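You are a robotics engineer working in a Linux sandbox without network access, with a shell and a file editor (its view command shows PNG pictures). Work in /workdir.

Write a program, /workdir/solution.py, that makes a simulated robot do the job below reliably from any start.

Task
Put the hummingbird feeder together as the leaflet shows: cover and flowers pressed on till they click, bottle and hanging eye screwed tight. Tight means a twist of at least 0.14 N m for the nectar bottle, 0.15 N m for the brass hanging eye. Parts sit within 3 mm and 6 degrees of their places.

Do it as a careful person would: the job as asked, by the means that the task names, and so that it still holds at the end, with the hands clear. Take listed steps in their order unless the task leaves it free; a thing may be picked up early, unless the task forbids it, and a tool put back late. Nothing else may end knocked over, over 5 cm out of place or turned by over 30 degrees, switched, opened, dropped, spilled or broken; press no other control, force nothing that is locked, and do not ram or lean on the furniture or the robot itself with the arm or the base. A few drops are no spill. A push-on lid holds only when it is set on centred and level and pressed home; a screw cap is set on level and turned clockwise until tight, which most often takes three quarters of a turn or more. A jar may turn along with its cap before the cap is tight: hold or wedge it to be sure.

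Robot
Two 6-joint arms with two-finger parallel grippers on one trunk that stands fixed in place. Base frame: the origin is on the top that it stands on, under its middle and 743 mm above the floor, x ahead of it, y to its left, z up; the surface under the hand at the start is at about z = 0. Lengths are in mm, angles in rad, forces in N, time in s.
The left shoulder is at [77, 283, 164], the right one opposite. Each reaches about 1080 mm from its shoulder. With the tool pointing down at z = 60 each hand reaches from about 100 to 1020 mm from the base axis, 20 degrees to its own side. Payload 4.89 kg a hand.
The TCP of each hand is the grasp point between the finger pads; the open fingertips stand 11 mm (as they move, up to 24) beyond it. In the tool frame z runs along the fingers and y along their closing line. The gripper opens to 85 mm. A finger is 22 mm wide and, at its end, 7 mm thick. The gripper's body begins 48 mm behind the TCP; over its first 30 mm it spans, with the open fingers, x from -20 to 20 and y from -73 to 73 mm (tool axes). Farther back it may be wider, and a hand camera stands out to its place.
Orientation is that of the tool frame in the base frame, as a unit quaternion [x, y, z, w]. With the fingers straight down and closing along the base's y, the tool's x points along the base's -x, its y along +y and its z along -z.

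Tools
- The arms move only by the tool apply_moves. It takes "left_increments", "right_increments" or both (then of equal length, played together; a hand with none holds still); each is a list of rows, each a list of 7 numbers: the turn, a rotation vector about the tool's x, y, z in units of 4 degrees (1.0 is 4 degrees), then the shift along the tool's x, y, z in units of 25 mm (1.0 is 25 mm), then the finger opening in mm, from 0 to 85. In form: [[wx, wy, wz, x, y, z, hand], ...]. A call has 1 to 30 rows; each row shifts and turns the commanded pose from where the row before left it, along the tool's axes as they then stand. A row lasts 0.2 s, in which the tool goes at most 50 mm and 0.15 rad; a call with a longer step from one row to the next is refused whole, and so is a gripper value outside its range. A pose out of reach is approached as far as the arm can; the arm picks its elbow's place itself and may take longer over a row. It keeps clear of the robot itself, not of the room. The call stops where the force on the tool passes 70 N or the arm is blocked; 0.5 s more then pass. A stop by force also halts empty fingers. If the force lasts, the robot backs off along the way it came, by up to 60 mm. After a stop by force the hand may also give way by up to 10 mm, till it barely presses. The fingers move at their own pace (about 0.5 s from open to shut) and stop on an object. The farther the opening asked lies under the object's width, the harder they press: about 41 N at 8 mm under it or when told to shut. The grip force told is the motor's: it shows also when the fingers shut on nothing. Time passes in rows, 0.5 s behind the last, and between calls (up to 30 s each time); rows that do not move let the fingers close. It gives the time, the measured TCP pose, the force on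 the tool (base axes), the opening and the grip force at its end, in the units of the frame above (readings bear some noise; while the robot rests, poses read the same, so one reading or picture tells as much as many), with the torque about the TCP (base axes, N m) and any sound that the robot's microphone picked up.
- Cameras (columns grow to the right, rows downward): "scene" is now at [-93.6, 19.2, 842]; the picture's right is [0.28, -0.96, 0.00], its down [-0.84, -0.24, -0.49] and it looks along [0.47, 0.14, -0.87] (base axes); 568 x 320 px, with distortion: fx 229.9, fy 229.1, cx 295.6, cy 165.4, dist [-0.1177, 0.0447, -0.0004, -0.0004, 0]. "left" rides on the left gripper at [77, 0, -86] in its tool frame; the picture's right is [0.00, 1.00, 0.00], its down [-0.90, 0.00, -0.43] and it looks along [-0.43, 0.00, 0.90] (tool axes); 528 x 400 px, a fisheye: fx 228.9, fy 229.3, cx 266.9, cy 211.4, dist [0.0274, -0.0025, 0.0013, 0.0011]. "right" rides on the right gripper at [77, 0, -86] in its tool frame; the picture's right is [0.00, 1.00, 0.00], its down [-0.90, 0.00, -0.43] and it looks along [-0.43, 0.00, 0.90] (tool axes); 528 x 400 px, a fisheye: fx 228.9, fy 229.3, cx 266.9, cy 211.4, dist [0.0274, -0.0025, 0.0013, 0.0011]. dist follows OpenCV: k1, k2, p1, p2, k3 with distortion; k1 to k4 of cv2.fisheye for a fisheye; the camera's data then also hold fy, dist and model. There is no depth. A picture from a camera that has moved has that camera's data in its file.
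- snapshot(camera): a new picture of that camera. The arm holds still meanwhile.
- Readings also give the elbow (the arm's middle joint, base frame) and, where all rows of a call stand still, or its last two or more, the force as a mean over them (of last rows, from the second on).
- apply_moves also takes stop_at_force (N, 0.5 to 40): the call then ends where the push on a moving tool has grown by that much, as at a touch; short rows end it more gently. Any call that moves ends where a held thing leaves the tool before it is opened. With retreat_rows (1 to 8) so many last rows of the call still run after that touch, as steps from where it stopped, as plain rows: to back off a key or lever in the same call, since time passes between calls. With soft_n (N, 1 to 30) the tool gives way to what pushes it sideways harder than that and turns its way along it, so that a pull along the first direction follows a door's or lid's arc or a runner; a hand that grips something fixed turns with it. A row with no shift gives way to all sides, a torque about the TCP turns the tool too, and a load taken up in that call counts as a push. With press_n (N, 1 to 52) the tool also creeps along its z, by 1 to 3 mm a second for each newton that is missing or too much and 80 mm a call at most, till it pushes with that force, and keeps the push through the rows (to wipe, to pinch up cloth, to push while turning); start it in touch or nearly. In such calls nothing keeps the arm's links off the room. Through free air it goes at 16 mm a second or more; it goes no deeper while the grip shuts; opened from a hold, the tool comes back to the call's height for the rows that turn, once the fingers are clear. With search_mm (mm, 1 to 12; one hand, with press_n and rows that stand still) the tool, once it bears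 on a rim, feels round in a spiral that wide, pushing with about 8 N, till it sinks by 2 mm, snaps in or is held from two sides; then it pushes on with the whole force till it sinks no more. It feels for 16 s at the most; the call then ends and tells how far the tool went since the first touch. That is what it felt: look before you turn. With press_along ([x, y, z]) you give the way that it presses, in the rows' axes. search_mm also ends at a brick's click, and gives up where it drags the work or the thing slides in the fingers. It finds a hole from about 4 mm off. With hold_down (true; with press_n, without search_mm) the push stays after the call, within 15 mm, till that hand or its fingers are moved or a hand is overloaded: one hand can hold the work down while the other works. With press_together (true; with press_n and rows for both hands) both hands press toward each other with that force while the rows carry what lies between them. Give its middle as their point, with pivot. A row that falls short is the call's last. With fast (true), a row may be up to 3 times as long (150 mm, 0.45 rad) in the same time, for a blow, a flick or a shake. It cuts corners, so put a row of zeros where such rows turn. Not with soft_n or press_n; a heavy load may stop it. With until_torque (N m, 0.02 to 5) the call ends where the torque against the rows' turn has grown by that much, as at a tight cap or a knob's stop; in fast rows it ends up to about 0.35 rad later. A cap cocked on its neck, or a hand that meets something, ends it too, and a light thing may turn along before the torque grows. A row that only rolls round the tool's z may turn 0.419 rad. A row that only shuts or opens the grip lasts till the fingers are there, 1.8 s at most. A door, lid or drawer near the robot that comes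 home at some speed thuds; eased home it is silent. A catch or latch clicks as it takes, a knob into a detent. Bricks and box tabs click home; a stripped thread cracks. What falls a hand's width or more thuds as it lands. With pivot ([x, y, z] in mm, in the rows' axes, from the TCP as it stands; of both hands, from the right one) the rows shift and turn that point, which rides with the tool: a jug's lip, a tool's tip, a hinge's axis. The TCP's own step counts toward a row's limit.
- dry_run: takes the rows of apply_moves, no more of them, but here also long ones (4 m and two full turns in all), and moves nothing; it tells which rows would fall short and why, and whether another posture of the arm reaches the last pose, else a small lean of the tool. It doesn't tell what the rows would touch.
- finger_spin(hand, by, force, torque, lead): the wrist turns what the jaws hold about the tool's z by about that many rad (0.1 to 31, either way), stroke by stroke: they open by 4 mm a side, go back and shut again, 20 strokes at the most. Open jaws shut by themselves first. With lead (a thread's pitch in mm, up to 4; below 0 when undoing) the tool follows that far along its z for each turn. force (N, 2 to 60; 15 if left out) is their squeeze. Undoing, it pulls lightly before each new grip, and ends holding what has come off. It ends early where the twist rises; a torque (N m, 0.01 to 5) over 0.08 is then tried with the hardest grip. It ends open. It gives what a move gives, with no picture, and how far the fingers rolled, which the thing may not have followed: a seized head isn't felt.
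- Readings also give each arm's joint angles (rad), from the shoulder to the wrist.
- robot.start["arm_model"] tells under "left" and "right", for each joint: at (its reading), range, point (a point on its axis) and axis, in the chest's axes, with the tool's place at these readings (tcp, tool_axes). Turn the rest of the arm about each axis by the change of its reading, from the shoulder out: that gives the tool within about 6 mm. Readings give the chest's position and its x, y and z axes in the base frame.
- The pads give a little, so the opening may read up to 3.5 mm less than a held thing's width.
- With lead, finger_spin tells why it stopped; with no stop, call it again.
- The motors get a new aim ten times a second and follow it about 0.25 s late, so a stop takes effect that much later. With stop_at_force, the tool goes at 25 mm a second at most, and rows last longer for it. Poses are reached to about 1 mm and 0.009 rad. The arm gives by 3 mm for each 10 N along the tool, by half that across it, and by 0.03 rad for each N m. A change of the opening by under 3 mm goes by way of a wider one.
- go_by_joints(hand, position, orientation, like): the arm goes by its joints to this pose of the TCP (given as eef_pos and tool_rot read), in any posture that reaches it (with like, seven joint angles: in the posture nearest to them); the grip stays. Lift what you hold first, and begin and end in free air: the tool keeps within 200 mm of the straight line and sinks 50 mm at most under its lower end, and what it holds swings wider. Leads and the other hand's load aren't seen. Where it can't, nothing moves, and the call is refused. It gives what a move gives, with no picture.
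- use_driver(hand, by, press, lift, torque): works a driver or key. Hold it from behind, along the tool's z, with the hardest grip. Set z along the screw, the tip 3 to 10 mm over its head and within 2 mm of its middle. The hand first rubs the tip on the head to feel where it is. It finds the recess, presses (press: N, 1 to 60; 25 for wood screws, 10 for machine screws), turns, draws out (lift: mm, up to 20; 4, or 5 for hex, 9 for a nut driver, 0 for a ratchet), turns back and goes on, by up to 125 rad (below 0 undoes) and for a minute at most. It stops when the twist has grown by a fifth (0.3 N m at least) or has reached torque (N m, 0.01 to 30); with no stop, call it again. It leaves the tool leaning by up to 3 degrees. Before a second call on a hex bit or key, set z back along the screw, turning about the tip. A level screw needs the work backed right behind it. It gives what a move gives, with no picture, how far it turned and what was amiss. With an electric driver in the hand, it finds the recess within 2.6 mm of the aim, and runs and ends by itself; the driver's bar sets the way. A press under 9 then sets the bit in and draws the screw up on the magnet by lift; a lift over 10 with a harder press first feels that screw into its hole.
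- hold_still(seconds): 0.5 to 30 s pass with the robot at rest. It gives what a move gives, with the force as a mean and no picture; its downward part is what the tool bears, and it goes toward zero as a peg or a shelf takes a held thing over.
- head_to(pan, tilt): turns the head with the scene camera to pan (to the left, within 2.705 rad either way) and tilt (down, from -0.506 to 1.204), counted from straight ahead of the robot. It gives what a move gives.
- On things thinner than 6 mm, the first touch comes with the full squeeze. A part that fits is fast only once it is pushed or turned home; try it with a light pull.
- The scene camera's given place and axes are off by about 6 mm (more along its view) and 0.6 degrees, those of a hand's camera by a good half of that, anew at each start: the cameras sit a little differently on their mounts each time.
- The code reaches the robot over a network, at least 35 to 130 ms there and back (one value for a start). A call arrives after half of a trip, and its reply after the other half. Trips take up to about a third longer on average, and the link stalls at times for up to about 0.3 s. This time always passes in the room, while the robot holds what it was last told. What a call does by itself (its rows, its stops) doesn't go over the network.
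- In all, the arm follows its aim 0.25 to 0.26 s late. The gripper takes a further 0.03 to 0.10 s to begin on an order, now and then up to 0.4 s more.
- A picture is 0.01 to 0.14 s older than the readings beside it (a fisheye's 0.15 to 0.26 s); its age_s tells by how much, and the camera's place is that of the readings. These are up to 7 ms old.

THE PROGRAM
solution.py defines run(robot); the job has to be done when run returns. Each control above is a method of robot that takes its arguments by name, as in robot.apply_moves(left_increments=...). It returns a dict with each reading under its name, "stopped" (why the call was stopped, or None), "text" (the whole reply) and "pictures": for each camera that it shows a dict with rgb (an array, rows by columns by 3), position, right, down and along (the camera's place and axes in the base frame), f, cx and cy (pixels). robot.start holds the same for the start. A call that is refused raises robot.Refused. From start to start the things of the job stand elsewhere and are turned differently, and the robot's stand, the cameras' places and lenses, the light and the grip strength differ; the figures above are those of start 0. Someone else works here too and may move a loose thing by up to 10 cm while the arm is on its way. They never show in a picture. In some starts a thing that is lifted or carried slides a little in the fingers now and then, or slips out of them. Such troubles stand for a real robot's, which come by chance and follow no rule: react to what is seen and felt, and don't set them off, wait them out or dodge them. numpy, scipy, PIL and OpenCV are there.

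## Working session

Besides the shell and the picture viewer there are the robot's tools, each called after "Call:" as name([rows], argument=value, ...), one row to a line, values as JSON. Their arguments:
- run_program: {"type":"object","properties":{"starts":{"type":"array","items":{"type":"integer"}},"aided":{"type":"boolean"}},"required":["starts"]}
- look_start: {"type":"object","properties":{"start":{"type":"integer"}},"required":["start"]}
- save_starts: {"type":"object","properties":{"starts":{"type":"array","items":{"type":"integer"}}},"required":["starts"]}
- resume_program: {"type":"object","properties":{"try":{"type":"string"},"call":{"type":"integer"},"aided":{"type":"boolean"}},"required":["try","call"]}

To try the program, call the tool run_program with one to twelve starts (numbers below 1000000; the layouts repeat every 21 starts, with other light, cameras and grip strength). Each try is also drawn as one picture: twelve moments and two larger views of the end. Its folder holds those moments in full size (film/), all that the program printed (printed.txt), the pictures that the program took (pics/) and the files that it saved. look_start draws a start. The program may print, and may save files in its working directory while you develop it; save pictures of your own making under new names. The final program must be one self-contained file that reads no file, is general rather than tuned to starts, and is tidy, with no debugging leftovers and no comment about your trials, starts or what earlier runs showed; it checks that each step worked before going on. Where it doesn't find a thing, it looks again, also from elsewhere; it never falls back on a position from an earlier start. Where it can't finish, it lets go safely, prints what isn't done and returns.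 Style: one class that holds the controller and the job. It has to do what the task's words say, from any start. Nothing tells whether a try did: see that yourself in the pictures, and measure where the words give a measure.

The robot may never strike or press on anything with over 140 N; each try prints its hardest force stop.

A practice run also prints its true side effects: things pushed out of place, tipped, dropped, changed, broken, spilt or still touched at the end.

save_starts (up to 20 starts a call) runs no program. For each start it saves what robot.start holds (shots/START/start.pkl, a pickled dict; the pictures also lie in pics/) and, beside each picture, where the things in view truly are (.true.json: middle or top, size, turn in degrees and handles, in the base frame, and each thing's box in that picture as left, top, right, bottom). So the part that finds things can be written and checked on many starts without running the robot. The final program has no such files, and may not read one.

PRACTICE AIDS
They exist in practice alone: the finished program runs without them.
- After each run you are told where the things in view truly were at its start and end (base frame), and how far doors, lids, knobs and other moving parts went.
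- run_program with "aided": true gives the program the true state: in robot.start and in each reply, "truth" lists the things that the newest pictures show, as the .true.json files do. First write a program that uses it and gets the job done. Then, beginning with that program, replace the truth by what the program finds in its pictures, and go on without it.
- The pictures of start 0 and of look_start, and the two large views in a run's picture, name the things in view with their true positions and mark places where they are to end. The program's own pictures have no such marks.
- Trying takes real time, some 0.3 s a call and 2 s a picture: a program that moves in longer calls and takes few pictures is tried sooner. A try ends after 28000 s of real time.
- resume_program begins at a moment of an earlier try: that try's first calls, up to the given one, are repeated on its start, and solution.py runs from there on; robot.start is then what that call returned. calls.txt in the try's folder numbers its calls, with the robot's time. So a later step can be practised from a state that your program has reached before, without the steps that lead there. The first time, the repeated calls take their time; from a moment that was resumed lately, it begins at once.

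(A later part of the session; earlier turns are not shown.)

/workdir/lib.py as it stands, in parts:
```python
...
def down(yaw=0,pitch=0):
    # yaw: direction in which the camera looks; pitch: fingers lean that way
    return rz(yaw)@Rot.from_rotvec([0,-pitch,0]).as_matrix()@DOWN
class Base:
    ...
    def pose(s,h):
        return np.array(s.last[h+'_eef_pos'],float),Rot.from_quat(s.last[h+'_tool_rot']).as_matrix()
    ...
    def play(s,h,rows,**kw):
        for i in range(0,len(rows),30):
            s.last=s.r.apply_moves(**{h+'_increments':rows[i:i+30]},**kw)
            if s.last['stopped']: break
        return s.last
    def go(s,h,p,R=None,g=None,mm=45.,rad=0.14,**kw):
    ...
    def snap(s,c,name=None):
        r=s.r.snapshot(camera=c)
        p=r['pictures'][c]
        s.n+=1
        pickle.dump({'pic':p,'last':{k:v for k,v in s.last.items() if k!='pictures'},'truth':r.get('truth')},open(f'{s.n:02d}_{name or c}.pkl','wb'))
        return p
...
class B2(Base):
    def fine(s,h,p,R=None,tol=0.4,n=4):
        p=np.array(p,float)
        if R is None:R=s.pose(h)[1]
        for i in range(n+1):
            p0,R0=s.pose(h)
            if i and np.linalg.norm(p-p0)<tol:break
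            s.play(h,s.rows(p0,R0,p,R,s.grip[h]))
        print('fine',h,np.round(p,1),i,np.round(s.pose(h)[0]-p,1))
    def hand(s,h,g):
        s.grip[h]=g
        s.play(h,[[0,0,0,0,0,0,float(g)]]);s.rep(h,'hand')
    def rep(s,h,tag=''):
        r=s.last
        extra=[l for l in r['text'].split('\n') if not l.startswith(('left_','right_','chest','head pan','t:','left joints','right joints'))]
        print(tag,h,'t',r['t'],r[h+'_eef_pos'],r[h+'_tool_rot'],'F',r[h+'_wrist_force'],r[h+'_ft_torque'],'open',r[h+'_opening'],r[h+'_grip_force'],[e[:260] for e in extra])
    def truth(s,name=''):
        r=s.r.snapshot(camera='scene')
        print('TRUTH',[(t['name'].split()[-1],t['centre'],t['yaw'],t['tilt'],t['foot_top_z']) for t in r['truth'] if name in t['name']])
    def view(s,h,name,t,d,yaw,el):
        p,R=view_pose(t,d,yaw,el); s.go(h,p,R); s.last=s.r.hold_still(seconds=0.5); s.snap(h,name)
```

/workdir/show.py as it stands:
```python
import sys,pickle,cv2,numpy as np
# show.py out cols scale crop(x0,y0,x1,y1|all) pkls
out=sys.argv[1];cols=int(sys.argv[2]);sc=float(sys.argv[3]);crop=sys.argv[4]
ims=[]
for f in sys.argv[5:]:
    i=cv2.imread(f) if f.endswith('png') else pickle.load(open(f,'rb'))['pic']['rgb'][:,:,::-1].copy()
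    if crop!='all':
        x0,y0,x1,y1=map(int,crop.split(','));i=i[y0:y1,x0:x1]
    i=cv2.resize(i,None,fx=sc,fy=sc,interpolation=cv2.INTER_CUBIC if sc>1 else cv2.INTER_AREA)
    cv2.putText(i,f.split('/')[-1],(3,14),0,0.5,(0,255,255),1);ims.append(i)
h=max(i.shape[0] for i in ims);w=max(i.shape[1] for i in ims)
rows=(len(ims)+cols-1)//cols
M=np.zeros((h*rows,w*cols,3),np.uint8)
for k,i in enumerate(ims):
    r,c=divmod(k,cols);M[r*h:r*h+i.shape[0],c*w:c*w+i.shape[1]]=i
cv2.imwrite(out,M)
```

Call:
resume_program(try="008_start0", call=31, aided=true)

```text
start 0: the program ran to its end; ended at 150 s after 103 calls; force stops 0; side effects: none; picture: runs/013_start0/film.png
truly, at the start (base frame, mm): nectar dish middle [300.0, 100.0, 15.0], turned -178.0 degrees; copper rain roof middle [276.0, 480.0, 18.0], turned -10.0 degrees; ant moat cup middle [151.0, 200.0, 14.0], turned -59.0 degrees; feeder cover middle [296.0, 287.0, 14.0], turned -81.0 degrees; feeding flower middle [166.0, 84.0, 10.0], turned 171.0 degrees; feeding flower middle [379.0, -200.0, 10.0], turned -152.0 degrees; feeding flower middle [211.0, -217.0, 10.0], turned 135.0 degrees; feeding flower middle [172.0, 0.0, 10.0], turned 2.0 degrees; nectar bottle middle [524.0, -2.0, 96.0], turned 149.0 degrees; brass hanging eye middle [452.0, 306.0, 23.0], turned 78.0 degrees; leaflet middle [613.0, 370.0, 133.0], turned -98.0 degrees; drying block middle [305.0, -115.0, 10.0], turned -90.0 degrees
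truly, at the end (base frame, mm): nectar dish middle [299.0, 102.0, 15.0], turned -177.0 degrees; copper rain roof middle [276.0, 480.0, 18.0], turned -10.0 degrees; ant moat cup middle [151.0, 200.0, 14.0], turned -59.0 degrees; feeder cover middle [299.0, 102.0, 37.0], turned -83.0 degrees; feeding flower middle [345.0, 108.0, 36.0], turned 112.0 degrees; feeding flower middle [304.0, 57.0, 36.0], turned -10.0 degrees; feeding flower middle [253.0, 97.0, 36.0], turned 114.0 degrees; feeding flower middle [294.0, 148.0, 36.0], turned 63.0 degrees; nectar bottle middle [524.0, -2.0, 96.0], turned 149.0 degrees; brass hanging eye middle [452.0, 306.0, 23.0], turned 78.0 degrees; drying block middle [303.0, -111.0, 10.0], turned -88.0 degrees; leaflet middle [613.0, 370.0, 133.0], turned -98.0 degrees
29.2
go right [304.5  56.7 120. ] err [-1.2 -2.   2.3] [ 0.0059 -0.0023 -0.006 ] F [0.1, -0.5, -0.6] [-0.01, 0.01, 0.01] open 26.8 36.3 t 133.6
fine right [304.5  56.7  75. ] 3 [-0.6 -1.5 -0.3]
touch right t 138.5 [303.8, 55.2, 70.2] [0.764, -0.645, -0.001, 0.0] F [-0.6, 0.3, 2.0] [0.04, -0.01, -0.01] open 26.8 35.8 ['heard: snap', "stopped in row 3 (right hand): the force on the tool changed by as much as was asked; the commanded pose now lies on the row's line, as far along as the tool got"]
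push right t 140.1 [303.4, 56.9, 67.9] [0.764, -0.645, -0.002, -0.002] F [0.4, 1.8, 1.6] [0.07, 0.02, 0.01] open 26.8 35.9 []
[0.59, 1.74, 1.06]
push right t 141.8 [303.7, 56.2, 66.2] [0.764, -0.645, -0.002, -0.001] F [-0.5, 2.3, -0.6] [0.03, -0.02, 0.01] open 26.8 36.3 []
[-0.21, 2.16, 0.37]
push right t 143.4 [304.0, 56.3, 64.6] [0.764, -0.645, -0.001, -0.001] F [0.7, 0.8, -1.3] [0.02, -0.01, 0.01] open 26.8 35.3 []
[1.03, 0.45, -0.01]
push right t 145.0 [303.2, 56.2, 62.9] [0.764, -0.645, -0.001, -0.001] F [1.9, 0.0, 0.6] [0.05, -0.08, 0.03] open 26.8 36.4 []
[1.83, -0.01, 1.43]
push right t 146.6 [303.6, 56.3, 61.6] [0.763, -0.646, -0.002, -0.003] F [3.0, -1.5, 6.2] [0.11, -0.01, -0.04] open 26.6 35.5 ['heard: snap']
[2.97, -1.15, 7.09]
TRUTH [('flower', [345.0, 108.0, 36.0], 112.0, 0, [25.0, 46.0]), ('flower', [304.0, 57.0, 36.0], -10.0, 4, [24.0, 48.0]), ('flower', [254.0, 97.0, 36.0], 114.0, 0, [25.0, 46.0]), ('flower', [294.0, 148.0, 36.0], 63.0, 0, [25.0, 46.0])]
TRUTH [('cover', [299.0, 102.0, 37.0], -83.0, 0, [23.0, 50.0])]
hand right t 148.3 [303.4, 56.2, 61.5] [0.763, -0.646, -0.003, -0.005] F [0.8, -0.3, -0.2] [0.01, -0.03, 0.01] open 37.8 0.0 []
go right [303.4  56.2 121.5] err [-1.3  0.9 -3.4] [-0.0105  0.0062  0.    ] F [-0.5, 0.0, -0.2] [0.0, 0.01, -0.01] open 37.8 0.1 t 149.3
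TRUTH [('dish', [299.0, 102.0, 15.0], -177.0, 0, [0.0, 30.0]), ('roof', [276.0, 480.0, 18.0], -10.0, 0, [0.0, 35.0]), ('cup', [151.0, 200.0, 14.0], -59.0, 0, [0.0, 28.0]), ('cover', [299.0, 102.0, 37.0], -83.0, 0, [23.0, 50.0]), ('flower', [345.0, 108.0, 36.0], 112.0, 0, [25.0, 46.0]), ('flower', [304.0, 57.0, 36.0], -10.0, 0, [25.0, 46.0]), ('flower', [253.0, 97.0, 36.0], 114.0, 0, [25.0, 46.0]), ('flower', [294.0, 148.0, 36.0], 63.0, 0, [25.0, 46.0]), ('bottle', [524.0, -2.0, 96.0], 149.0, 0, [0.0, 192.0]), ('eye', [452.0, 306.0, 23.0], 78.0, 0, [0.0, 45.0]), ('block', [303.0, -111.0, 10.0], -88.0, 0, [0.0, 20.0]), ('leaflet', [613.0, 370.0, 133.0], -98.0, 0, [0.0, 265.0])]
```

```bash
cd /workdir && grep -v "^go\|^\[" runs/013_start0/printed.txt | cut -c1-260 | sed 's/\] \[[-0-9., ]*\] F/] F/' | head -70; python3 show.py v/a.png 4 1.6 130,60,430,330 runs/013_start0/0[1-8]*.pkl
```

```text
fine right [172.   0.  55.] 1 [1.  0.2 0.3]
fine right [172.   0.  36.] 2 [0.5 0.5 0. ]
hand right t 45.9 [172.5, 0.6, 36.1] F [-0.6, -0.2, 0.5] [0.0, -0.03, 0.0] open 26.7 40.5 []
fine right [291.5 147.3  75. ] 3 [-0.9  0.4 -0.1]
touch right t 54.3 [291.2, 147.1, 61.2] F [0.2, 0.1, -1.2] [0.04, 0.04, -0.01] open 26.7 39.8 ['heard: snap', "stopped in row 4 (right hand): the force on the tool changed by as much as was asked; the commanded pose now lies on th
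push right t 55.9 [290.5, 147.6, 61.2] F [-0.7, 0.0, 3.0] [0.01, 0.12, 0.03] open 26.7 39.9 []
push right t 57.5 [290.3, 148.1, 61.1] F [-0.4, -3.5, 7.1] [-0.06, 0.07, 0.04] open 26.7 39.9 []
push right t 59.1 [290.1, 148.3, 61.1] F [-2.4, -1.5, 12.8] [-0.14, 0.03, 0.01] open 26.7 39.5 []
push right t 60.8 [290.2, 149.3, 60.9] F [-1.1, -5.9, 16.9] [-0.1, -0.02, -0.04] open 26.7 39.6 ['heard: pop']
push right t 62.4 [290.4, 149.3, 60.9] F [-4.1, -2.6, 21.9] [-0.1, 0.04, -0.03] open 26.7 39.5 []
TRUTH [('flower', [166.0, 84.0, 10.0], 171.0, 0, [0.0, 21.0]), ('flower', [379.0, -200.0, 10.0], -152.0, 0, [0.0, 21.0]), ('flower', [211.0, -217.0, 10.0], 135.0, 0, [0.0, 21.0]), ('flower', [291.0, 148.0, 35.0], 66.0, 0, [25.0, 46.0])]
TRUTH [('cover', [299.0, 103.0, 37.0], -80.0, 0, [23.0, 50.0])]
hand right t 64.6 [290.5, 149.2, 61.4] F [-0.7, -0.1, -0.4] [0.02, -0.02, 0.01] open 37.8 0.1 []
fine right [166.  84.  55.] 1 [ 0.2  0.3 -0.5]
fine right [166.  84.  36.] 2 [ 0.9  0.5 -0.1]
hand right t 73.1 [166.9, 84.5, 35.9] F [1.0, 0.3, -0.2] [0.0, 0.03, 0.0] open 26.8 40.6 []
fine right [345.8 110.   75. ] 3 [-0.9  0.7 -0.1]
touch right t 81.5 [344.2, 109.6, 61.3] F [0.8, 0.3, -2.8] [-0.03, -0.03, -0.01] open 26.8 40.1 ['heard: snap, snap', "stopped in row 4 (right hand): the force on the tool changed by as much as was asked; the commanded pose now lie
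push right t 83.1 [344.3, 109.6, 61.1] F [0.1, -1.3, 4.7] [-0.01, 0.02, -0.03] open 26.8 40.2 []
push right t 84.7 [344.4, 109.8, 61.2] F [-0.6, -2.8, 9.3] [0.1, 0.18, -0.03] open 26.8 40.2 []
push right t 86.3 [344.6, 110.1, 61.1] F [0.4, -3.7, 14.2] [0.03, 0.11, 0.0] open 26.8 40.0 []
push right t 87.9 [344.8, 110.2, 60.8] F [0.0, -6.2, 17.5] [-0.03, 0.1, -0.04] open 26.8 40.0 ['heard: pop']
push right t 89.5 [344.9, 110.3, 60.7] F [-0.9, -4.7, 22.8] [-0.04, 0.14, -0.01] open 26.8 39.6 []
TRUTH [('flower', [344.0, 110.0, 35.0], 115.0, 0, [25.0, 46.0]), ('flower', [379.0, -200.0, 10.0], -152.0, 0, [0.0, 21.0]), ('flower', [211.0, -217.0, 10.0], 135.0, 0, [0.0, 21.0]), ('flower', [291.0, 148.0, 36.0], 66.0, 0, [25.0, 46.0])]
TRUTH [('cover', [299.0, 102.0, 37.0], -80.0, 0, [23.0, 50.0])]
hand right t 91.7 [344.9, 110.5, 61.5] F [0.2, 0.7, 0.5] [0.01, 0.03, 0.0] open 38.0 0.0 []
fine right [ 211. -217.   55.] 1 [-0.9  0.7  0. ]
fine right [ 211. -217.   36.] 2 [-1.2  0.5 -0.4]
hand right t 100.8 [209.8, -216.5, 35.6] F [-0.6, 0.3, 0.0] [0.0, 0.0, 0.01] open 27.4 39.8 []
fine right [254.2  96.   75. ] 3 [-0.2  0.6  1.2]
touch right t 109.0 [252.4, 96.4, 60.5] F [-1.2, -0.4, -0.9] [-0.05, -0.05, -0.04] open 26.6 39.8 ['heard: snap, snap', "stopped in row 4 (right hand): the force on the tool changed by as much as was asked; the commanded pose now lies
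push right t 110.6 [253.2, 96.6, 60.7] F [-2.8, -1.2, 6.1] [-0.26, -0.18, -0.02] open 26.6 39.8 []
push right t 112.2 [253.2, 96.9, 60.7] F [-1.7, -4.5, 8.0] [-0.34, -0.16, 0.0] open 26.6 39.4 []
push right t 113.9 [253.3, 97.1, 60.6] F [-2.1, -5.9, 13.4] [-0.28, -0.09, -0.03] open 26.6 39.6 []
push right t 115.5 [253.3, 97.1, 60.5] F [-3.7, -5.0, 17.6] [-0.2, -0.03, -0.04] open 26.6 39.9 []
push right t 117.1 [253.2, 97.6, 60.5] F [-5.0, -6.6, 22.1] [-0.23, -0.03, -0.04] open 26.6 39.0 ['heard: pop']
TRUTH [('flower', [345.0, 109.0, 36.0], 112.0, 0, [25.0, 46.0]), ('flower', [379.0, -200.0, 10.0], -152.0, 0, [0.0, 21.0]), ('flower', [254.0, 98.0, 35.0], 115.0, 0, [25.0, 46.0]), ('flower', [294.0, 149.0, 35.0], 63.0, 0, [25.0, 46.0])]
TRUTH [('cover', [300.0, 103.0, 37.0], -83.0, 0, [23.0, 50.0])]
hand right t 119.5 [253.4, 97.9, 61.5] F [-0.2, -0.3, -0.3] [0.0, 0.01, 0.01] open 37.8 0.1 []
fine right [ 379. -200.   55.] 1 [-1.2  0.7 -0.1]
fine right [ 379. -200.   36.] 2 [ 0.   0.2 -0.3]
hand right t 128.2 [379.2, -199.4, 36.6] F [0.8, -3.3, 3.6] [-0.12, -0.05, -0.04] open 26.8 36.0 []
fine right [304.5  56.7  75. ] 3 [-0.6 -1.5 -0.3]
touch right t 138.5 [303.8, 55.2, 70.2] F [-0.6, 0.3, 2.0] [0.04, -0.01, -0.01] open 26.8 35.8 ['heard: snap', "stopped in row 3 (right hand): the force on the tool changed by as much as was asked; the commanded pose now lies on th
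push right t 140.1 [303.4, 56.9, 67.9] F [0.4, 1.8, 1.6] [0.07, 0.02, 0.01] open 26.8 35.9 []
push right t 141.8 [303.7, 56.2, 66.2] F [-0.5, 2.3, -0.6] [0.03, -0.02, 0.01] open 26.8 36.3 []
push right t 143.4 [304.0, 56.3, 64.6] F [0.7, 0.8, -1.3] [0.02, -0.01, 0.01] open 26.8 35.3 []
push right t 145.0 [303.2, 56.2, 62.9] F [1.9, 0.0, 0.6] [0.05, -0.08, 0.03] open 26.8 36.4 []
push right t 146.6 [303.6, 56.3, 61.6] F [3.0, -1.5, 6.2] [0.11, -0.01, -0.04] open 26.6 35.5 ['heard: snap']
TRUTH [('flower', [345.0, 108.0, 36.0], 112.0, 0, [25.0, 46.0]), ('flower', [304.0, 57.0, 36.0], -10.0, 4, [24.0, 48.0]), ('flower', [254.0, 97.0, 36.0], 114.0, 0, [25.0, 46.0]), ('flower', [294.0, 148.0, 36.0], 63.0, 0, [25.0, 46.0])]
TRUTH [('cover', [299.0, 102.0, 37.0], -83.0, 0, [23.0, 50.0])]
hand right t 148.3 [303.4, 56.2, 61.5] F [0.8, -0.3, -0.2] [0.01, -0.03, 0.01] open 37.8 0.0 []
TRUTH [('dish', [299.0, 102.0, 15.0], -177.0, 0, [0.0, 30.0]), ('roof', [276.0, 480.0, 18.0], -10.0, 0, [0.0, 35.0]), ('cup', [151.0, 200.0, 14.0], -59.0, 0, [0.0, 28.0]), ('cover', [299.0, 102.0, 37.0], -83.0, 0, [23.0, 50.0]), ('flower', [345.0, 108.0, 36.0]
```

View /workdir/v/a.png

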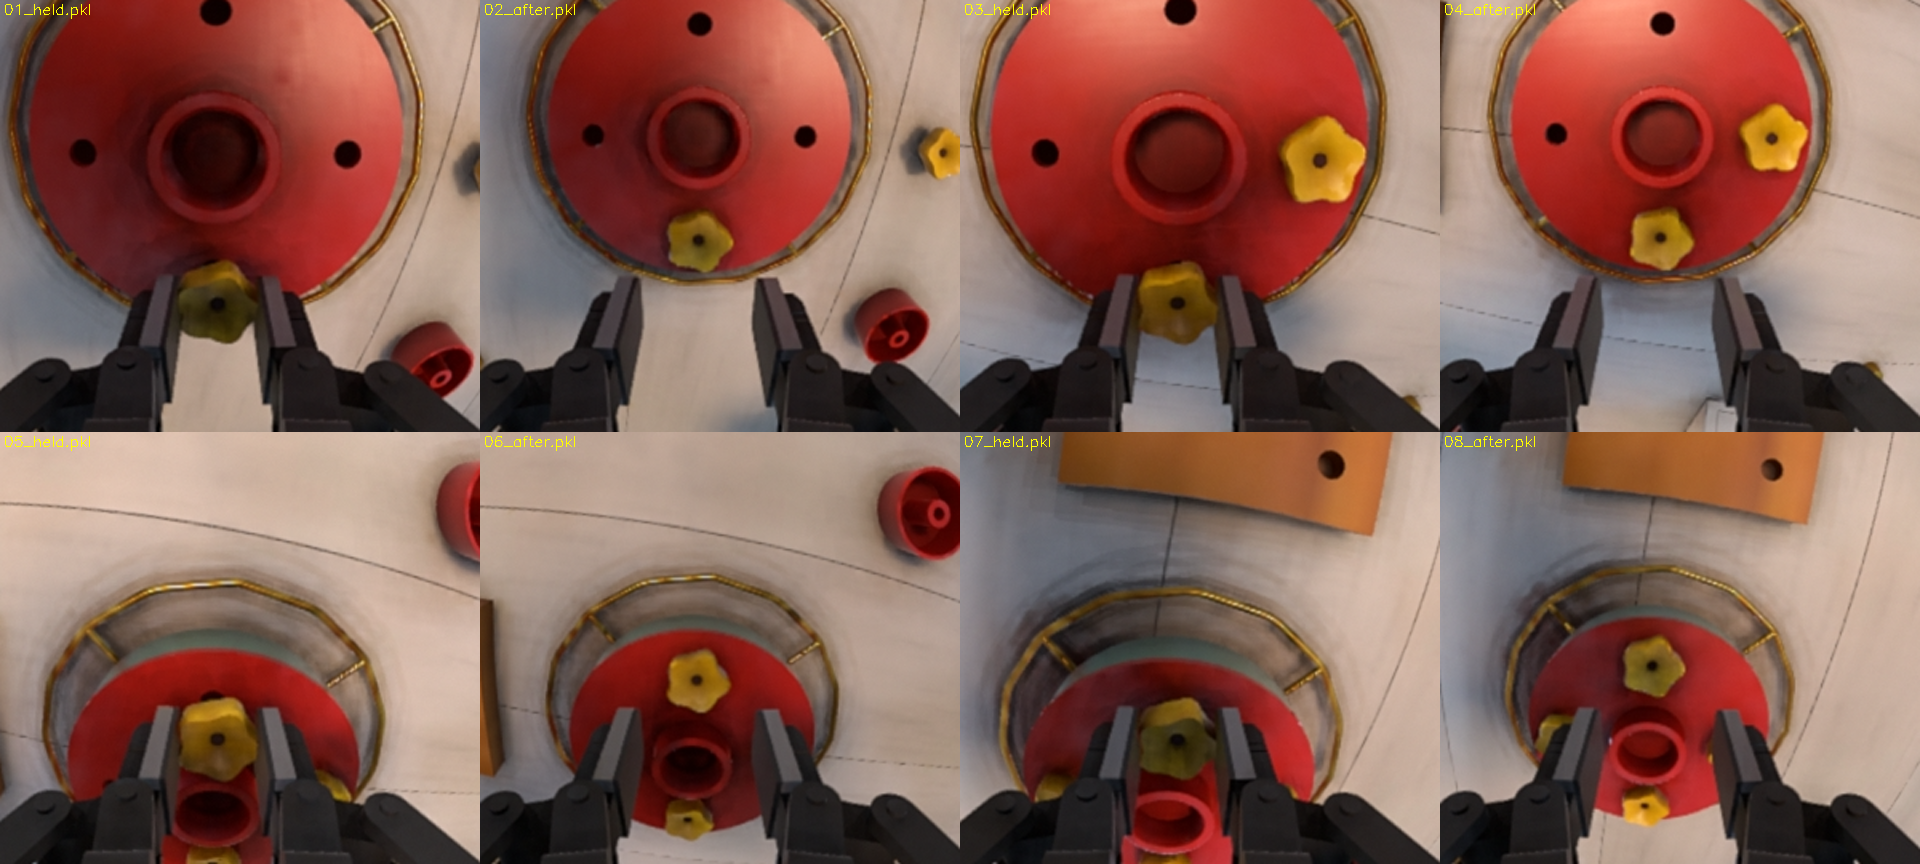

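```bash
cd /workdir
tail -4 runs/013_start0/calls.txt; grep -a "press\|touch" runs/008_start0/printed.txt | cut -c1-300; python3 -c "
import pickle
s=pickle.load(open('shots/0/start.pkl','rb'))
for j in s['arm_model']['right']['joints'] if 'joints' in s['arm_model']['right'] else s['arm_model']['right']: print(j)
"
cat > e11.py <<'E'
def run(robot):
    b=B2(robot);h='right'
    B=[524,-2];C=[299.3,102]
    b.go(h,[400,-50,300],down(1.5));b.go(h,[*B,280],down(3.1),g=50)
    b.fine(h,[*B,215],n=2); b.snap(h,'over'); b.fine(h,[*B,165],n=1);b.fine(h,[*B,155],n=1); b.snap(h,'open'); b.hand(h,0)
    b.go(h,[*B,260]); b.last=robot.hold_still(seconds=1);b.rep(h,'weight');print(b.last[h+'_mean force'],b.last[h+'_joint angles']);b.snap(h,'held');b.truth('bottle')
    b.go(h,[*C,260],down(3.6)); b.fine(h,[*C,215],down(3.6),n=3);b.snap(h,'held');b.truth('bottle');print(b.last[h+'_joint angles'])
    b.go('left',[420,380,260],down(-1.9,0.6));b.view('left','side',[*C,90],220,-1.9,1.45)
    b.play(h,[[0,0,0,0,0,0.2,0]]*8,stop_at_force=4); b.rep(h,'touch');b.truth('bottle');b.snap('left','touch')
    for i in range(10):
        b.play(h,[[0,0,2.0,0,0,0,0]]*4,press_n=12,until_torque=0.2); b.rep(h,'turn');b.truth('bottle');b.truth('dish');b.truth('cover')
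        if b.last['stopped']:break
    b.last=robot.hold_still(seconds=1);b.rep(h,'still');print(b.last[h+'_joint angles']);b.snap('left','tight')
E
cat lib.py e11.py > solution.py
```

```text
131 148.3 s apply_moves
132 149.3 s apply_moves
133 149.4 s snapshot
134 149.5 s snapshot
touch left t 22.8 [299.6, 101.7, 59.3] [0.0, 1.0, 0.001, 0.002] F [-0.6, 1.1, -0.7] [0.04, 0.02, -0.03] open 39.1 40.3 stopped in row 4 (left hand): the force on the tool changed by as much as was asked; the commanded pose now lies on the row's line, as far along as the tool got ['heard: snap', "sto
touch left t 23.8 [299.6, 101.7, 59.3] [0.0, 1.0, 0.001, 0.002] F [-0.3, 0.5, 1.3] [-0.08, 0.01, -0.01] open 39.1 40.6 stopped in row 2 (left hand): the force on the tool changed by as much as was asked; the commanded pose now lies on the row's line, as far along as the tool got ["stopped in row 2 (
touch left t 24.9 [299.5, 101.8, 59.3] [0.0, 1.0, 0.0, 0.002] F [-0.6, 0.9, 1.6] [0.02, 0.03, 0.01] open 39.1 40.7 stopped in row 2 (left hand): the force on the tool changed by as much as was asked; the commanded pose now lies on the row's line, as far along as the tool got ["stopped in row 2 (left
touch left t 25.9 [299.8, 102.0, 59.3] [0.0, 1.0, 0.0, 0.002] F [0.7, 0.6, 0.9] [0.01, -0.07, -0.05] open 39.1 41.0 stopped in row 2 (left hand): the force on the tool changed by as much as was asked; the commanded pose now lies on the row's line, as far along as the tool got ["stopped in row 2 (lef
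touch left t 26.9 [299.7, 102.1, 59.3] [0.0, 1.0, 0.0, 0.002] F [-0.4, -0.1, 0.3] [-0.06, 0.04, -0.02] open 39.1 40.4 stopped in row 2 (left hand): the force on the tool changed by as much as was asked; the commanded pose now lies on the row's line, as far along as the tool got ["stopped in row 2 (l
touch left t 27.9 [299.6, 102.2, 59.3] [0.0, 1.0, 0.0, 0.002] F [-0.1, 0.8, -0.2] [0.04, 0.02, 0.0] open 39.1 40.7 stopped in row 2 (left hand): the force on the tool changed by as much as was asked; the commanded pose now lies on the row's line, as far along as the tool got ["stopped in row 2 (left
press left t 30.7 [300.3, 101.7, 56.6] [0.002, 1.0, 0.0, 0.001] F [-5.9, 9.4, 40.1] [0.12, 0.21, -0.27] open 39.1 40.7 None []
at
range
point
axis
slides
tcp
tool_axes
```

Call:
resume_program(try="013_start0", call=132, aided=true)

```text
start 0: the program ran to its end; ended at 195 s after 72 calls; force stops 0; side effects: hb bottle is still touched; picture: runs/014_start0/film.png
truly, at the start (base frame, mm): nectar dish middle [300.0, 100.0, 15.0], turned -178.0 degrees; copper rain roof middle [276.0, 480.0, 18.0], turned -10.0 degrees; ant moat cup middle [151.0, 200.0, 14.0], turned -59.0 degrees; feeder cover middle [296.0, 287.0, 14.0], turned -81.0 degrees; feeding flower middle [166.0, 84.0, 10.0], turned 171.0 degrees; feeding flower middle [379.0, -200.0, 10.0], turned -152.0 degrees; feeding flower middle [211.0, -217.0, 10.0], turned 135.0 degrees; feeding flower middle [172.0, 0.0, 10.0], turned 2.0 degrees; nectar bottle middle [524.0, -2.0, 96.0], turned 149.0 degrees; brass hanging eye middle [452.0, 306.0, 23.0], turned 78.0 degrees; leaflet middle [613.0, 370.0, 133.0], turned -98.0 degrees; drying block middle [305.0, -115.0, 10.0], turned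 -90.0 degrees
truly, at the end (base frame, mm): nectar dish middle [300.0, 102.0, 15.0], turned -177.0 degrees; copper rain roof middle [276.0, 480.0, 18.0], turned -10.0 degrees; ant moat cup middle [151.0, 200.0, 14.0], turned -59.0 degrees; feeder cover middle [300.0, 102.0, 37.0], turned -80.0 degrees; feeding flower middle [166.0, 84.0, 10.0], turned 172.0 degrees; feeding flower middle [379.0, -200.0, 10.0], turned -152.0 degrees; feeding flower middle [256.0, 93.0, 42.0], turned 116.0 degrees; feeding flower middle [293.0, 143.0, 41.0], turned 60.0 degrees; nectar bottle middle [299.0, 104.0, 146.0], turned -142.0 degrees; brass hanging eye middle [452.0, 306.0, 23.0], turned 78.0 degrees; drying block middle [305.0, -115.0, 10.0], turned -90.0 degrees; leaflet middle [613.0, 370.0, 133.0], turned -98.0 degrees
RUTH [('cover', [300.0, 102.0, 37.0], -80.0, 0, [23.0, 50.0])]
turn right t 182.1 [298.9, 104.7, 206.2] [-0.632, 0.775, -0.001, 0.001] F [-0.1, -0.4, 9.6] [-0.05, 0.26, 0.02] open 24.0 41.0 []
TRUTH [('bottle', [299.0, 106.0, 146.0], 50.0, 1, [49.0, 243.0])]
TRUTH [('dish', [300.0, 102.0, 15.0], -177.0, 0, [0.0, 30.0])]
TRUTH [('cover', [300.0, 102.0, 37.0], -80.0, 0, [23.0, 50.0])]
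turn right t 183.9 [299.1, 104.8, 206.2] [-0.393, 0.92, 0.002, 0.003] F [-0.9, -2.0, 11.2] [-0.08, 0.21, 0.0] open 24.0 40.8 []
TRUTH [('bottle', [299.0, 106.0, 146.0], 17.0, 1, [50.0, 242.0])]
TRUTH [('dish', [300.0, 102.0, 15.0], -177.0, 0, [0.0, 30.0])]
TRUTH [('cover', [300.0, 102.0, 37.0], -80.0, 0, [23.0, 50.0])]
turn right t 185.7 [299.1, 104.9, 206.2] [-0.125, 0.992, 0.003, 0.002] F [-1.2, -1.3, 10.1] [0.06, 0.19, 0.06] open 24.0 41.2 []
TRUTH [('bottle', [299.0, 106.0, 146.0], -14.0, 1, [50.0, 242.0])]
TRUTH [('dish', [300.0, 102.0, 15.0], -177.0, 0, [0.0, 30.0])]
TRUTH [('cover', [300.0, 102.0, 37.0], -80.0, 0, [23.0, 50.0])]
turn right t 187.5 [299.1, 105.2, 206.1] [0.154, 0.988, 0.003, 0.002] F [-1.0, 0.7, 10.6] [0.12, 0.16, 0.05] open 24.0 40.9 []
TRUTH [('bottle', [299.0, 106.0, 146.0], -46.0, 1, [49.0, 243.0])]
TRUTH [('dish', [300.0, 102.0, 15.0], -177.0, 0, [0.0, 30.0])]
TRUTH [('cover', [300.0, 102.0, 37.0], -80.0, 0, [23.0, 50.0])]
turn right t 189.2 [299.3, 104.3, 206.2] [0.42, 0.907, 0.002, 0.0] F [-1.6, -0.7, 11.2] [-0.11, 0.18, 0.05] open 24.0 40.9 []
TRUTH [('bottle', [300.0, 105.0, 146.0], -78.0, 1, [49.0, 242.0])]
TRUTH [('dish', [300.0, 102.0, 15.0], -177.0, 0, [0.0, 30.0])]
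TRUTH [('cover', [300.0, 102.0, 37.0], -80.0, 0, [23.0, 50.0])]
turn right t 191.0 [299.0, 104.0, 206.2] [0.653, 0.757, -0.001, -0.001] F [-1.1, -2.2, 11.3] [-0.16, 0.24, 0.04] open 24.0 40.0 []
TRUTH [('bottle', [299.0, 104.0, 146.0], -110.0, 1, [50.0, 242.0])]
TRUTH [('dish', [300.0, 102.0, 15.0], -177.0, 0, [0.0, 30.0])]
TRUTH [('cover', [300.0, 102.0, 37.0], -80.0, 0, [23.0, 50.0])]
turn right t 192.8 [299.5, 104.1, 206.2] [0.836, 0.548, -0.001, -0.002] F [-1.1, -1.3, 8.9] [-0.1, 0.19, 0.05] open 24.0 41.1 []
TRUTH [('bottle', [299.0, 104.0, 146.0], -142.0, 1, [50.0, 242.0])]
TRUTH [('dish', [300.0, 102.0, 15.0], -177.0, 0, [0.0, 30.0])]
TRUTH [('cover', [300.0, 102.0, 37.0], -80.0, 0, [23.0, 50.0])]
still right t 194.7 [299.5, 104.2, 206.2] [0.836, 0.548, -0.001, -0.003] F [-1.0, -1.9, 9.3] [-0.08, 0.22, 0.03] open 24.0 40.4 []
[0.906, 0.216, 0.0, 1.696, 1.911, 1.566, 2.887]
```

```bash
cd /workdir && python3 -c "
import pickle
s=pickle.load(open('shots/0/start.pkl','rb'))
print(s['arm_model']['right']['range'],s['arm_model']['right']['at'])
"; grep -v "^go" runs/014_start0/printed.txt | cut -c1-300 | sed 's/\] \[[-0-9., ]*\] F/] F/' | head -70; python3 show.py v/a.png 4 0.9 all runs/014_start0/0*.pkl
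```

```text
[[-2.96706, 2.96706], [-1.65806, 1.95477], [0.0, 0.0], [0.03491, 2.86234], [-1.15192, 4.76475], [-2.96706, 2.96706], [-3.05433, 3.05433]] [0.33772, 0.20124, 0.0, 1.59122, 1.79298, 1.57027, 0.33842]
fine right [524.  -2. 215.] 2 [ 0.6  0.2 -0.2]
fine right [524.  -2. 165.] 1 [ 1.1 -1.2  0.8]
fine right [524.  -2. 155.] 1 [ 0.1 -0.3  0.7]
hand right t 158.6 [523.9, -1.8, 156.1] F [0.2, 0.7, 1.1] [0.01, 0.04, -0.04] open 24.0 40.8 []
weight right t 161.4 [525.1, -0.5, 259.0] F [-0.2, -0.9, -1.0] [0.03, -0.01, 0.02] open 24.0 40.9 []
[-0.11, -0.32, -1.67] [0.518, 0.297, 0.0, 1.456, 1.759, 1.571, -2.585]
TRUTH [('bottle', [524.0, 0.0, 199.0], 149.0, 0, [103.0, 295.0])]
fine right [299.3 102.  215. ] 3 [-0.2  0.7  0.6]
TRUTH [('bottle', [299.0, 103.0, 155.0], 178.0, 0, [59.0, 252.0])]
[0.908, 0.202, 0.0, 1.688, 1.897, 1.573, -2.697]
touch right t 175.0 [298.8, 104.0, 206.3] F [0.4, -0.3, -1.3] [-0.01, 0.0, 0.0] open 24.0 40.6 ["stopped in row 4 (right hand): the force on the tool changed by as much as was asked; the commanded pose now lies on the row's line, as far along as the tool got"]
TRUTH [('bottle', [298.0, 104.0, 146.0], 177.0, 0, [50.0, 242.0])]
turn right t 176.6 [298.3, 104.4, 206.1] F [-1.6, -2.8, 11.1] [-0.22, 0.3, 0.03] open 24.0 40.8 []
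TRUTH [('bottle', [296.0, 104.0, 146.0], 146.0, 2, [49.0, 243.0])]
TRUTH [('dish', [300.0, 101.0, 15.0], -177.0, 0, [0.0, 30.0])]
TRUTH [('cover', [300.0, 102.0, 37.0], -80.0, 0, [23.0, 50.0])]
turn right t 178.4 [298.8, 104.7, 206.1] F [-0.9, -0.5, 12.4] [0.13, 0.27, 0.02] open 24.0 41.1 []
TRUTH [('bottle', [297.0, 106.0, 146.0], 113.0, 2, [48.0, 243.0])]
TRUTH [('dish', [300.0, 101.0, 15.0], -177.0, 0, [0.0, 30.0])]
TRUTH [('cover', [300.0, 102.0, 37.0], -80.0, 0, [23.0, 50.0])]
turn right t 180.3 [299.1, 104.8, 206.2] F [-0.5, -0.2, 8.9] [0.19, 0.2, 0.0] open 24.0 40.9 []
TRUTH [('bottle', [298.0, 107.0, 146.0], 81.0, 2, [48.0, 243.0])]
TRUTH [('dish', [300.0, 101.0, 15.0], -177.0, 0, [0.0, 30.0])]
TRUTH [('cover', [300.0, 102.0, 37.0], -80.0, 0, [23.0, 50.0])]
turn right t 182.1 [298.9, 104.7, 206.2] F [-0.1, -0.4, 9.6] [-0.05, 0.26, 0.02] open 24.0 41.0 []
TRUTH [('bottle', [299.0, 106.0, 146.0], 50.0, 1, [49.0, 243.0])]
TRUTH [('dish', [300.0, 102.0, 15.0], -177.0, 0, [0.0, 30.0])]
TRUTH [('cover', [300.0, 102.0, 37.0], -80.0, 0, [23.0, 50.0])]
turn right t 183.9 [299.1, 104.8, 206.2] F [-0.9, -2.0, 11.2] [-0.08, 0.21, 0.0] open 24.0 40.8 []
TRUTH [('bottle', [299.0, 106.0, 146.0], 17.0, 1, [50.0, 242.0])]
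TRUTH [('dish', [300.0, 102.0, 15.0], -177.0, 0, [0.0, 30.0])]
TRUTH [('cover', [300.0, 102.0, 37.0], -80.0, 0, [23.0, 50.0])]
turn right t 185.7 [299.1, 104.9, 206.2] F [-1.2, -1.3, 10.1] [0.06, 0.19, 0.06] open 24.0 41.2 []
TRUTH [('bottle', [299.0, 106.0, 146.0], -14.0, 1, [50.0, 242.0])]
TRUTH [('dish', [300.0, 102.0, 15.0], -177.0, 0, [0.0, 30.0])]
TRUTH [('cover', [300.0, 102.0, 37.0], -80.0, 0, [23.0, 50.0])]
turn right t 187.5 [299.1, 105.2, 206.1] F [-1.0, 0.7, 10.6] [0.12, 0.16, 0.05] open 24.0 40.9 []
TRUTH [('bottle', [299.0, 106.0, 146.0], -46.0, 1, [49.0, 243.0])]
TRUTH [('dish', [300.0, 102.0, 15.0], -177.0, 0, [0.0, 30.0])]
TRUTH [('cover', [300.0, 102.0, 37.0], -80.0, 0, [23.0, 50.0])]
turn right t 189.2 [299.3, 104.3, 206.2] F [-1.6, -0.7, 11.2] [-0.11, 0.18, 0.05] open 24.0 40.9 []
TRUTH [('bottle', [300.0, 105.0, 146.0], -78.0, 1, [49.0, 242.0])]
TRUTH [('dish', [300.0, 102.0, 15.0], -177.0, 0, [0.0, 30.0])]
TRUTH [('cover', [300.0, 102.0, 37.0], -80.0, 0, [23.0, 50.0])]
turn right t 191.0 [299.0, 104.0, 206.2] F [-1.1, -2.2, 11.3] [-0.16, 0.24, 0.04] open 24.0 40.0 []
TRUTH [('bottle', [299.0, 104.0, 146.0], -110.0, 1, [50.0, 242.0])]
TRUTH [('dish', [300.0, 102.0, 15.0], -177.0, 0, [0.0, 30.0])]
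TRUTH [('cover', [300.0, 102.0, 37.0], -80.0, 0, [23.0, 50.0])]
turn right t 192.8 [299.5, 104.1, 206.2] F [-1.1, -1.3, 8.9] [-0.1, 0.19, 0.05] open 24.0 41.1 []
TRUTH [('bottle', [299.0, 104.0, 146.0], -142.0, 1, [50.0, 242.0])]
TRUTH [('dish', [300.0, 102.0, 15.0], -177.0, 0, [0.0, 30.0])]
TRUTH [('cover', [300.0, 102.0, 37.0], -80.0, 0, [23.0, 50.0])]
still right t 194.7 [299.5, 104.2, 206.2] F [-1.0, -1.9, 9.3] [-0.08, 0.22, 0.03] open 24.0 40.4 []
[0.906, 0.216, 0.0, 1.696, 1.911, 1.566, 2.887]
```

View /workdir/v/a.png

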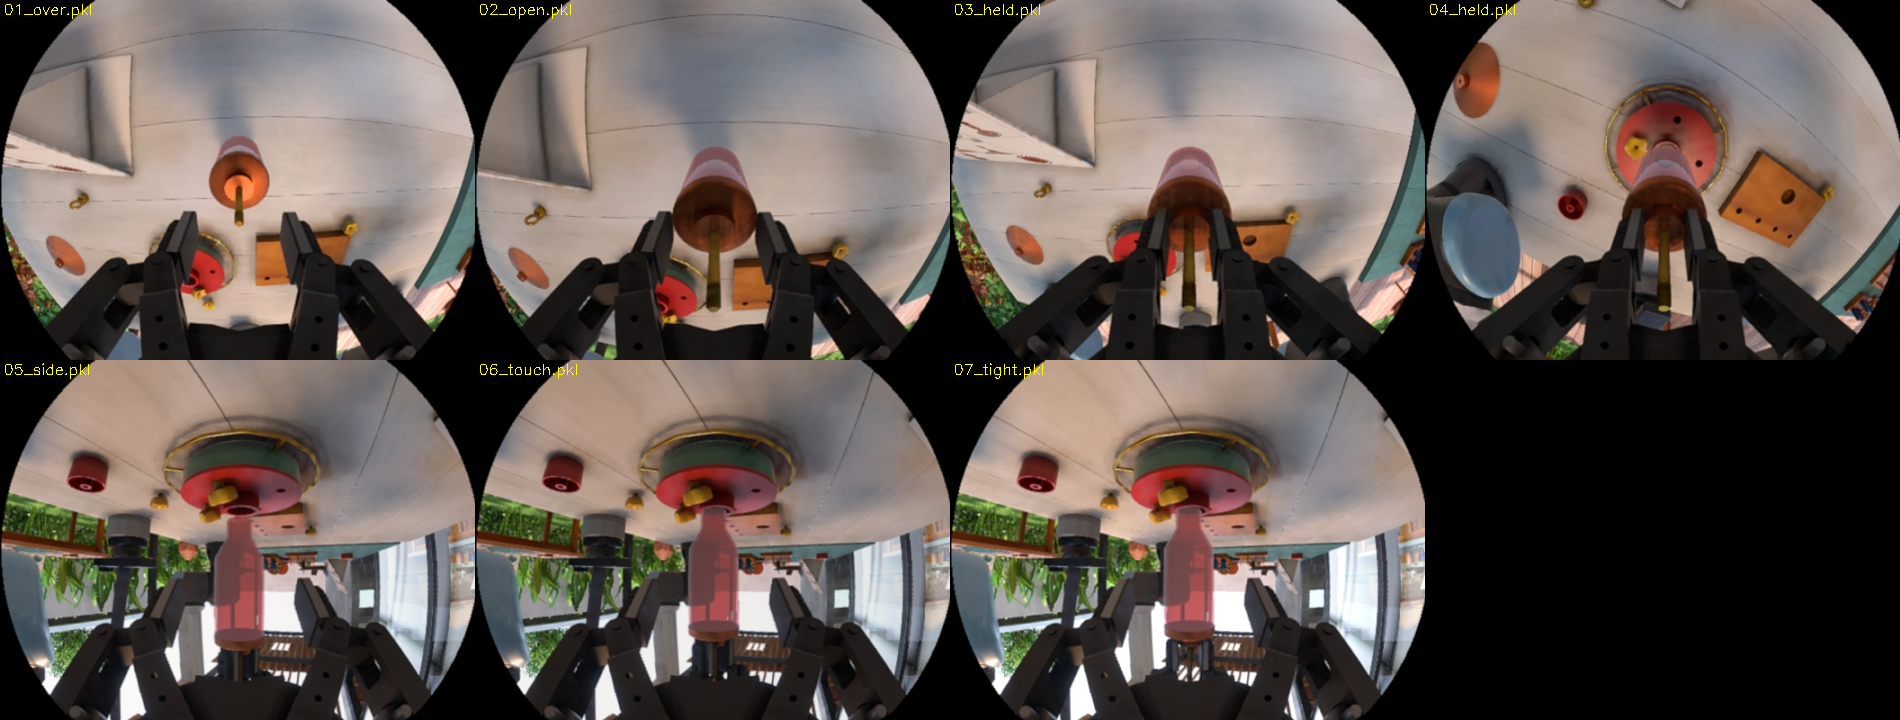

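```bash
cd /workdir
cat > e12.py <<'E'
def run(robot):
    b=B2(robot);h='right';log={}
    b.go(h,[300,50,260],down(2.0))
    def seq(name,rows,n,**kw):
        out=[b.pose(h)[0]];
        for i in range(n):
            b.play(h,rows,**kw);out.append(b.pose(h)[0])
        out=np.array(out)-out[0]
        print(name);print(' x',np.round(out[1:,0],1).tolist());print(' y',np.round(out[1:,1],1).tolist());print(' z',np.round(out[1:,2],1).tolist())
    Z=[0,0,0,0,0,0,85]
    seq('zero',[Z],8)
    seq('zero5',[Z]*5,5)
    seq('down2',[[0,0,0,0,0,.08,85]],15)
    seq('up2',[[0,0,0,0,0,-.08,85]],15)
    seq('down2 slow',[[0,0,0,0,0,.02,85]]*4,10)
    seq('down2 +zeros',[[0,0,0,0,0,.08,85]]+[Z]*3,10)
    seq('down2 stop',[[0,0,0,0,0,.08,85]],10,stop_at_force=10)
    seq('up10',[[0,0,0,0,0,-.4,85]],8)
    seq('x.3',[[0,0,0,.012,0,0,85]],12)
    seq('y.1',[[0,0,0,0,.004,0,85]],12)
    seq('roll',[[0,0,3,0,0,0,85]]*2,8)
E
cat lib.py e12.py > solution.py
```

```text
(no output)
```

Call:
run_program(starts=[0])

```text
start 0: the program ran to its end; ended at 114 s after 114 calls; force stops 0; side effects: none; picture: runs/015_start0/film.png
truly, at the start (base frame, mm): nectar dish middle [300.0, 100.0, 15.0], turned -178.0 degrees; copper rain roof middle [276.0, 480.0, 18.0], turned -10.0 degrees; ant moat cup middle [151.0, 200.0, 14.0], turned -59.0 degrees; feeder cover middle [296.0, 287.0, 14.0], turned -81.0 degrees; feeding flower middle [166.0, 84.0, 10.0], turned 171.0 degrees; feeding flower middle [379.0, -200.0, 10.0], turned -152.0 degrees; feeding flower middle [211.0, -217.0, 10.0], turned 135.0 degrees; feeding flower middle [172.0, 0.0, 10.0], turned 2.0 degrees; nectar bottle middle [524.0, -2.0, 96.0], turned 149.0 degrees; brass hanging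 eye middle [452.0, 306.0, 23.0], turned 78.0 degrees; leaflet middle [613.0, 370.0, 133.0], turned -98.0 degrees; drying block middle [305.0, -115.0, 10.0], turned -90.0 degrees
truly, at the end (base frame, mm): nectar dish middle [300.0, 100.0, 15.0], turned -178.0 degrees; copper rain roof middle [276.0, 480.0, 18.0], turned -10.0 degrees; ant moat cup middle [151.0, 200.0, 14.0], turned -59.0 degrees; feeder cover middle [296.0, 287.0, 14.0], turned -81.0 degrees; feeding flower middle [166.0, 84.0, 10.0], turned 171.0 degrees; feeding flower middle [379.0, -200.0, 10.0], turned -152.0 degrees; feeding flower middle [211.0, -217.0, 10.0], turned 135.0 degrees; feeding flower middle [172.0, 0.0, 10.0], turned 2.0 degrees; nectar bottle middle [524.0, -2.0, 96.0], turned 149.0 degrees; brass hanging eye middle [452.0, 306.0, 23.0], turned 78.0 degrees; leaflet middle [613.0, 370.0, 133.0], turned -98.0 degrees; drying block middle [305.0, -115.0, 10.0], turned -90.0 degrees
go right [300.  50. 260.] err [-1.5 -1.1 -0.1] [-0.0005 -0.0044  0.0011] F [0.1, 0.5, 0.2] [0.02, 0.02, 0.0] open 85.2 0.1 t 3.6
zero
 x [0.2, 0.2, 0.2, 0.3, 0.2, 0.3, 0.3, 0.2]
 y [-0.2, -0.2, -0.2, -0.2, -0.2, -0.2, -0.2, -0.2]
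 z [0.3, 0.2, 0.2, 0.2, 0.2, 0.2, 0.2, 0.2]
zero5
 x [0.1, 0.0, 0.1, 0.0, 0.1]
 y [0.0, 0.0, 0.0, 0.0, 0.0]
 z [0.0, 0.0, 0.0, 0.0, 0.0]
down2
 x [0.3, 0.1, 0.0, 0.1, 1.1, 1.2, 1.2, 2.1, 1.7, 1.1, 0.2, 1.0, 0.8, 1.0, 1.4]
 y [-0.1, 1.2, 0.4, 0.5, 0.5, 0.6, 0.8, 1.0, 2.3, 1.7, 1.3, 1.7, 1.6, 1.7, 1.0]
 z [-2.7, -4.3, -5.9, -8.0, -10.5, -12.3, -14.0, -15.6, -17.5, -20.4, -22.5, -24.1, -25.9, -27.3, -29.4]
up2
 x [-0.4, -1.2, -0.4, -0.2, -0.2, -0.5, -0.4, -0.4, -0.5, 0.5, -0.5, -0.1, -0.3, 0.1, -0.4]
 y [0.1, 0.0, 0.1, 0.2, 0.3, 0.2, 0.2, 0.1, 0.1, 0.4, 0.0, -0.8, 0.2, -1.1, 0.1]
 z [1.3, 2.8, 4.7, 6.6, 8.8, 10.8, 12.8, 15.7, 17.6, 19.2, 21.0, 22.6, 24.5, 27.0, 29.1]
down2 slow
 x [-0.2, -0.3, 0.1, 0.7, -0.2, -0.2, -0.1, 0.1, -0.5, 0.4]
 y [0.0, 0.0, -0.1, 0.0, -0.2, 0.8, 0.7, -0.1, -0.2, 0.7]
 z [-2.6, -3.6, -6.0, -7.6, -10.0, -11.5, -13.7, -15.6, -18.4, -19.3]
down2 +zeros
 x [0.0, 0.0, -0.4, -0.7, -0.7, -0.7, -0.1, 0.1, -0.2, -1.0]
 y [-0.3, -0.2, -0.5, -0.6, -0.4, -0.5, -0.1, -1.2, -0.2, -0.5]
 z [-2.4, -4.5, -7.1, -8.6, -10.9, -12.9, -15.1, -16.1, -18.0, -20.5]
down2 stop
 x [1.0, 0.0, 0.0, 0.1, 0.3, 0.0, 1.0, 0.5, 0.5, 0.0]
 y [0.3, 0.0, 0.0, 0.2, 0.0, 0.1, 0.3, 0.0, 0.1, 0.2]
 z [-2.3, -4.1, -6.3, -8.3, -10.5, -11.7, -14.4, -16.3, -18.4, -21.1]
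up10
 x [1.0, 0.9, -0.9, 0.4, 1.2, 1.4, 1.2, 1.0]
 y [0.1, -0.2, -0.5, -0.3, -0.3, -0.5, -0.5, -0.4]
 z [9.8, 21.1, 31.0, 40.0, 50.2, 60.4, 70.8, 80.3]
x.3
 x [0.0, 0.3, 0.3, 0.3, 0.5, 0.5, 1.5, 0.7, 0.7, 0.7, 0.8, 1.5]
 y [0.0, 0.0, -1.1, -1.0, -1.7, -1.7, -1.3, -2.6, -2.5, -2.6, -2.7, -3.0]
 z [0.2, 1.3, 1.2, 1.1, 0.6, 0.4, 0.2, 0.5, 0.4, 0.5, 1.4, 0.8]
y.1
 x [0.0, 0.0, -0.6, -0.5, -0.7, -0.6, -0.5, -0.5, -0.4, -0.4, -1.3, -1.3]
 y [0.0, 0.0, 0.0, 0.1, 0.8, 0.7, -0.2, -0.2, -0.2, -0.2, -0.3, -1.1]
 z [0.0, 0.0, -0.2, -0.2, -0.3, -0.2, -0.1, 0.9, 0.9, 1.0, 1.0, 0.2]
roll
 x [0.0, 0.1, -0.1, 0.2, -1.1, -1.2, -1.1, 0.1]
 y [0.6, 0.6, 1.0, 0.9, 0.5, -0.4, 0.0, 0.2]
 z [0.1, 0.1, 0.9, 0.2, -1.2, -0.1, -1.0, 0.0]
```

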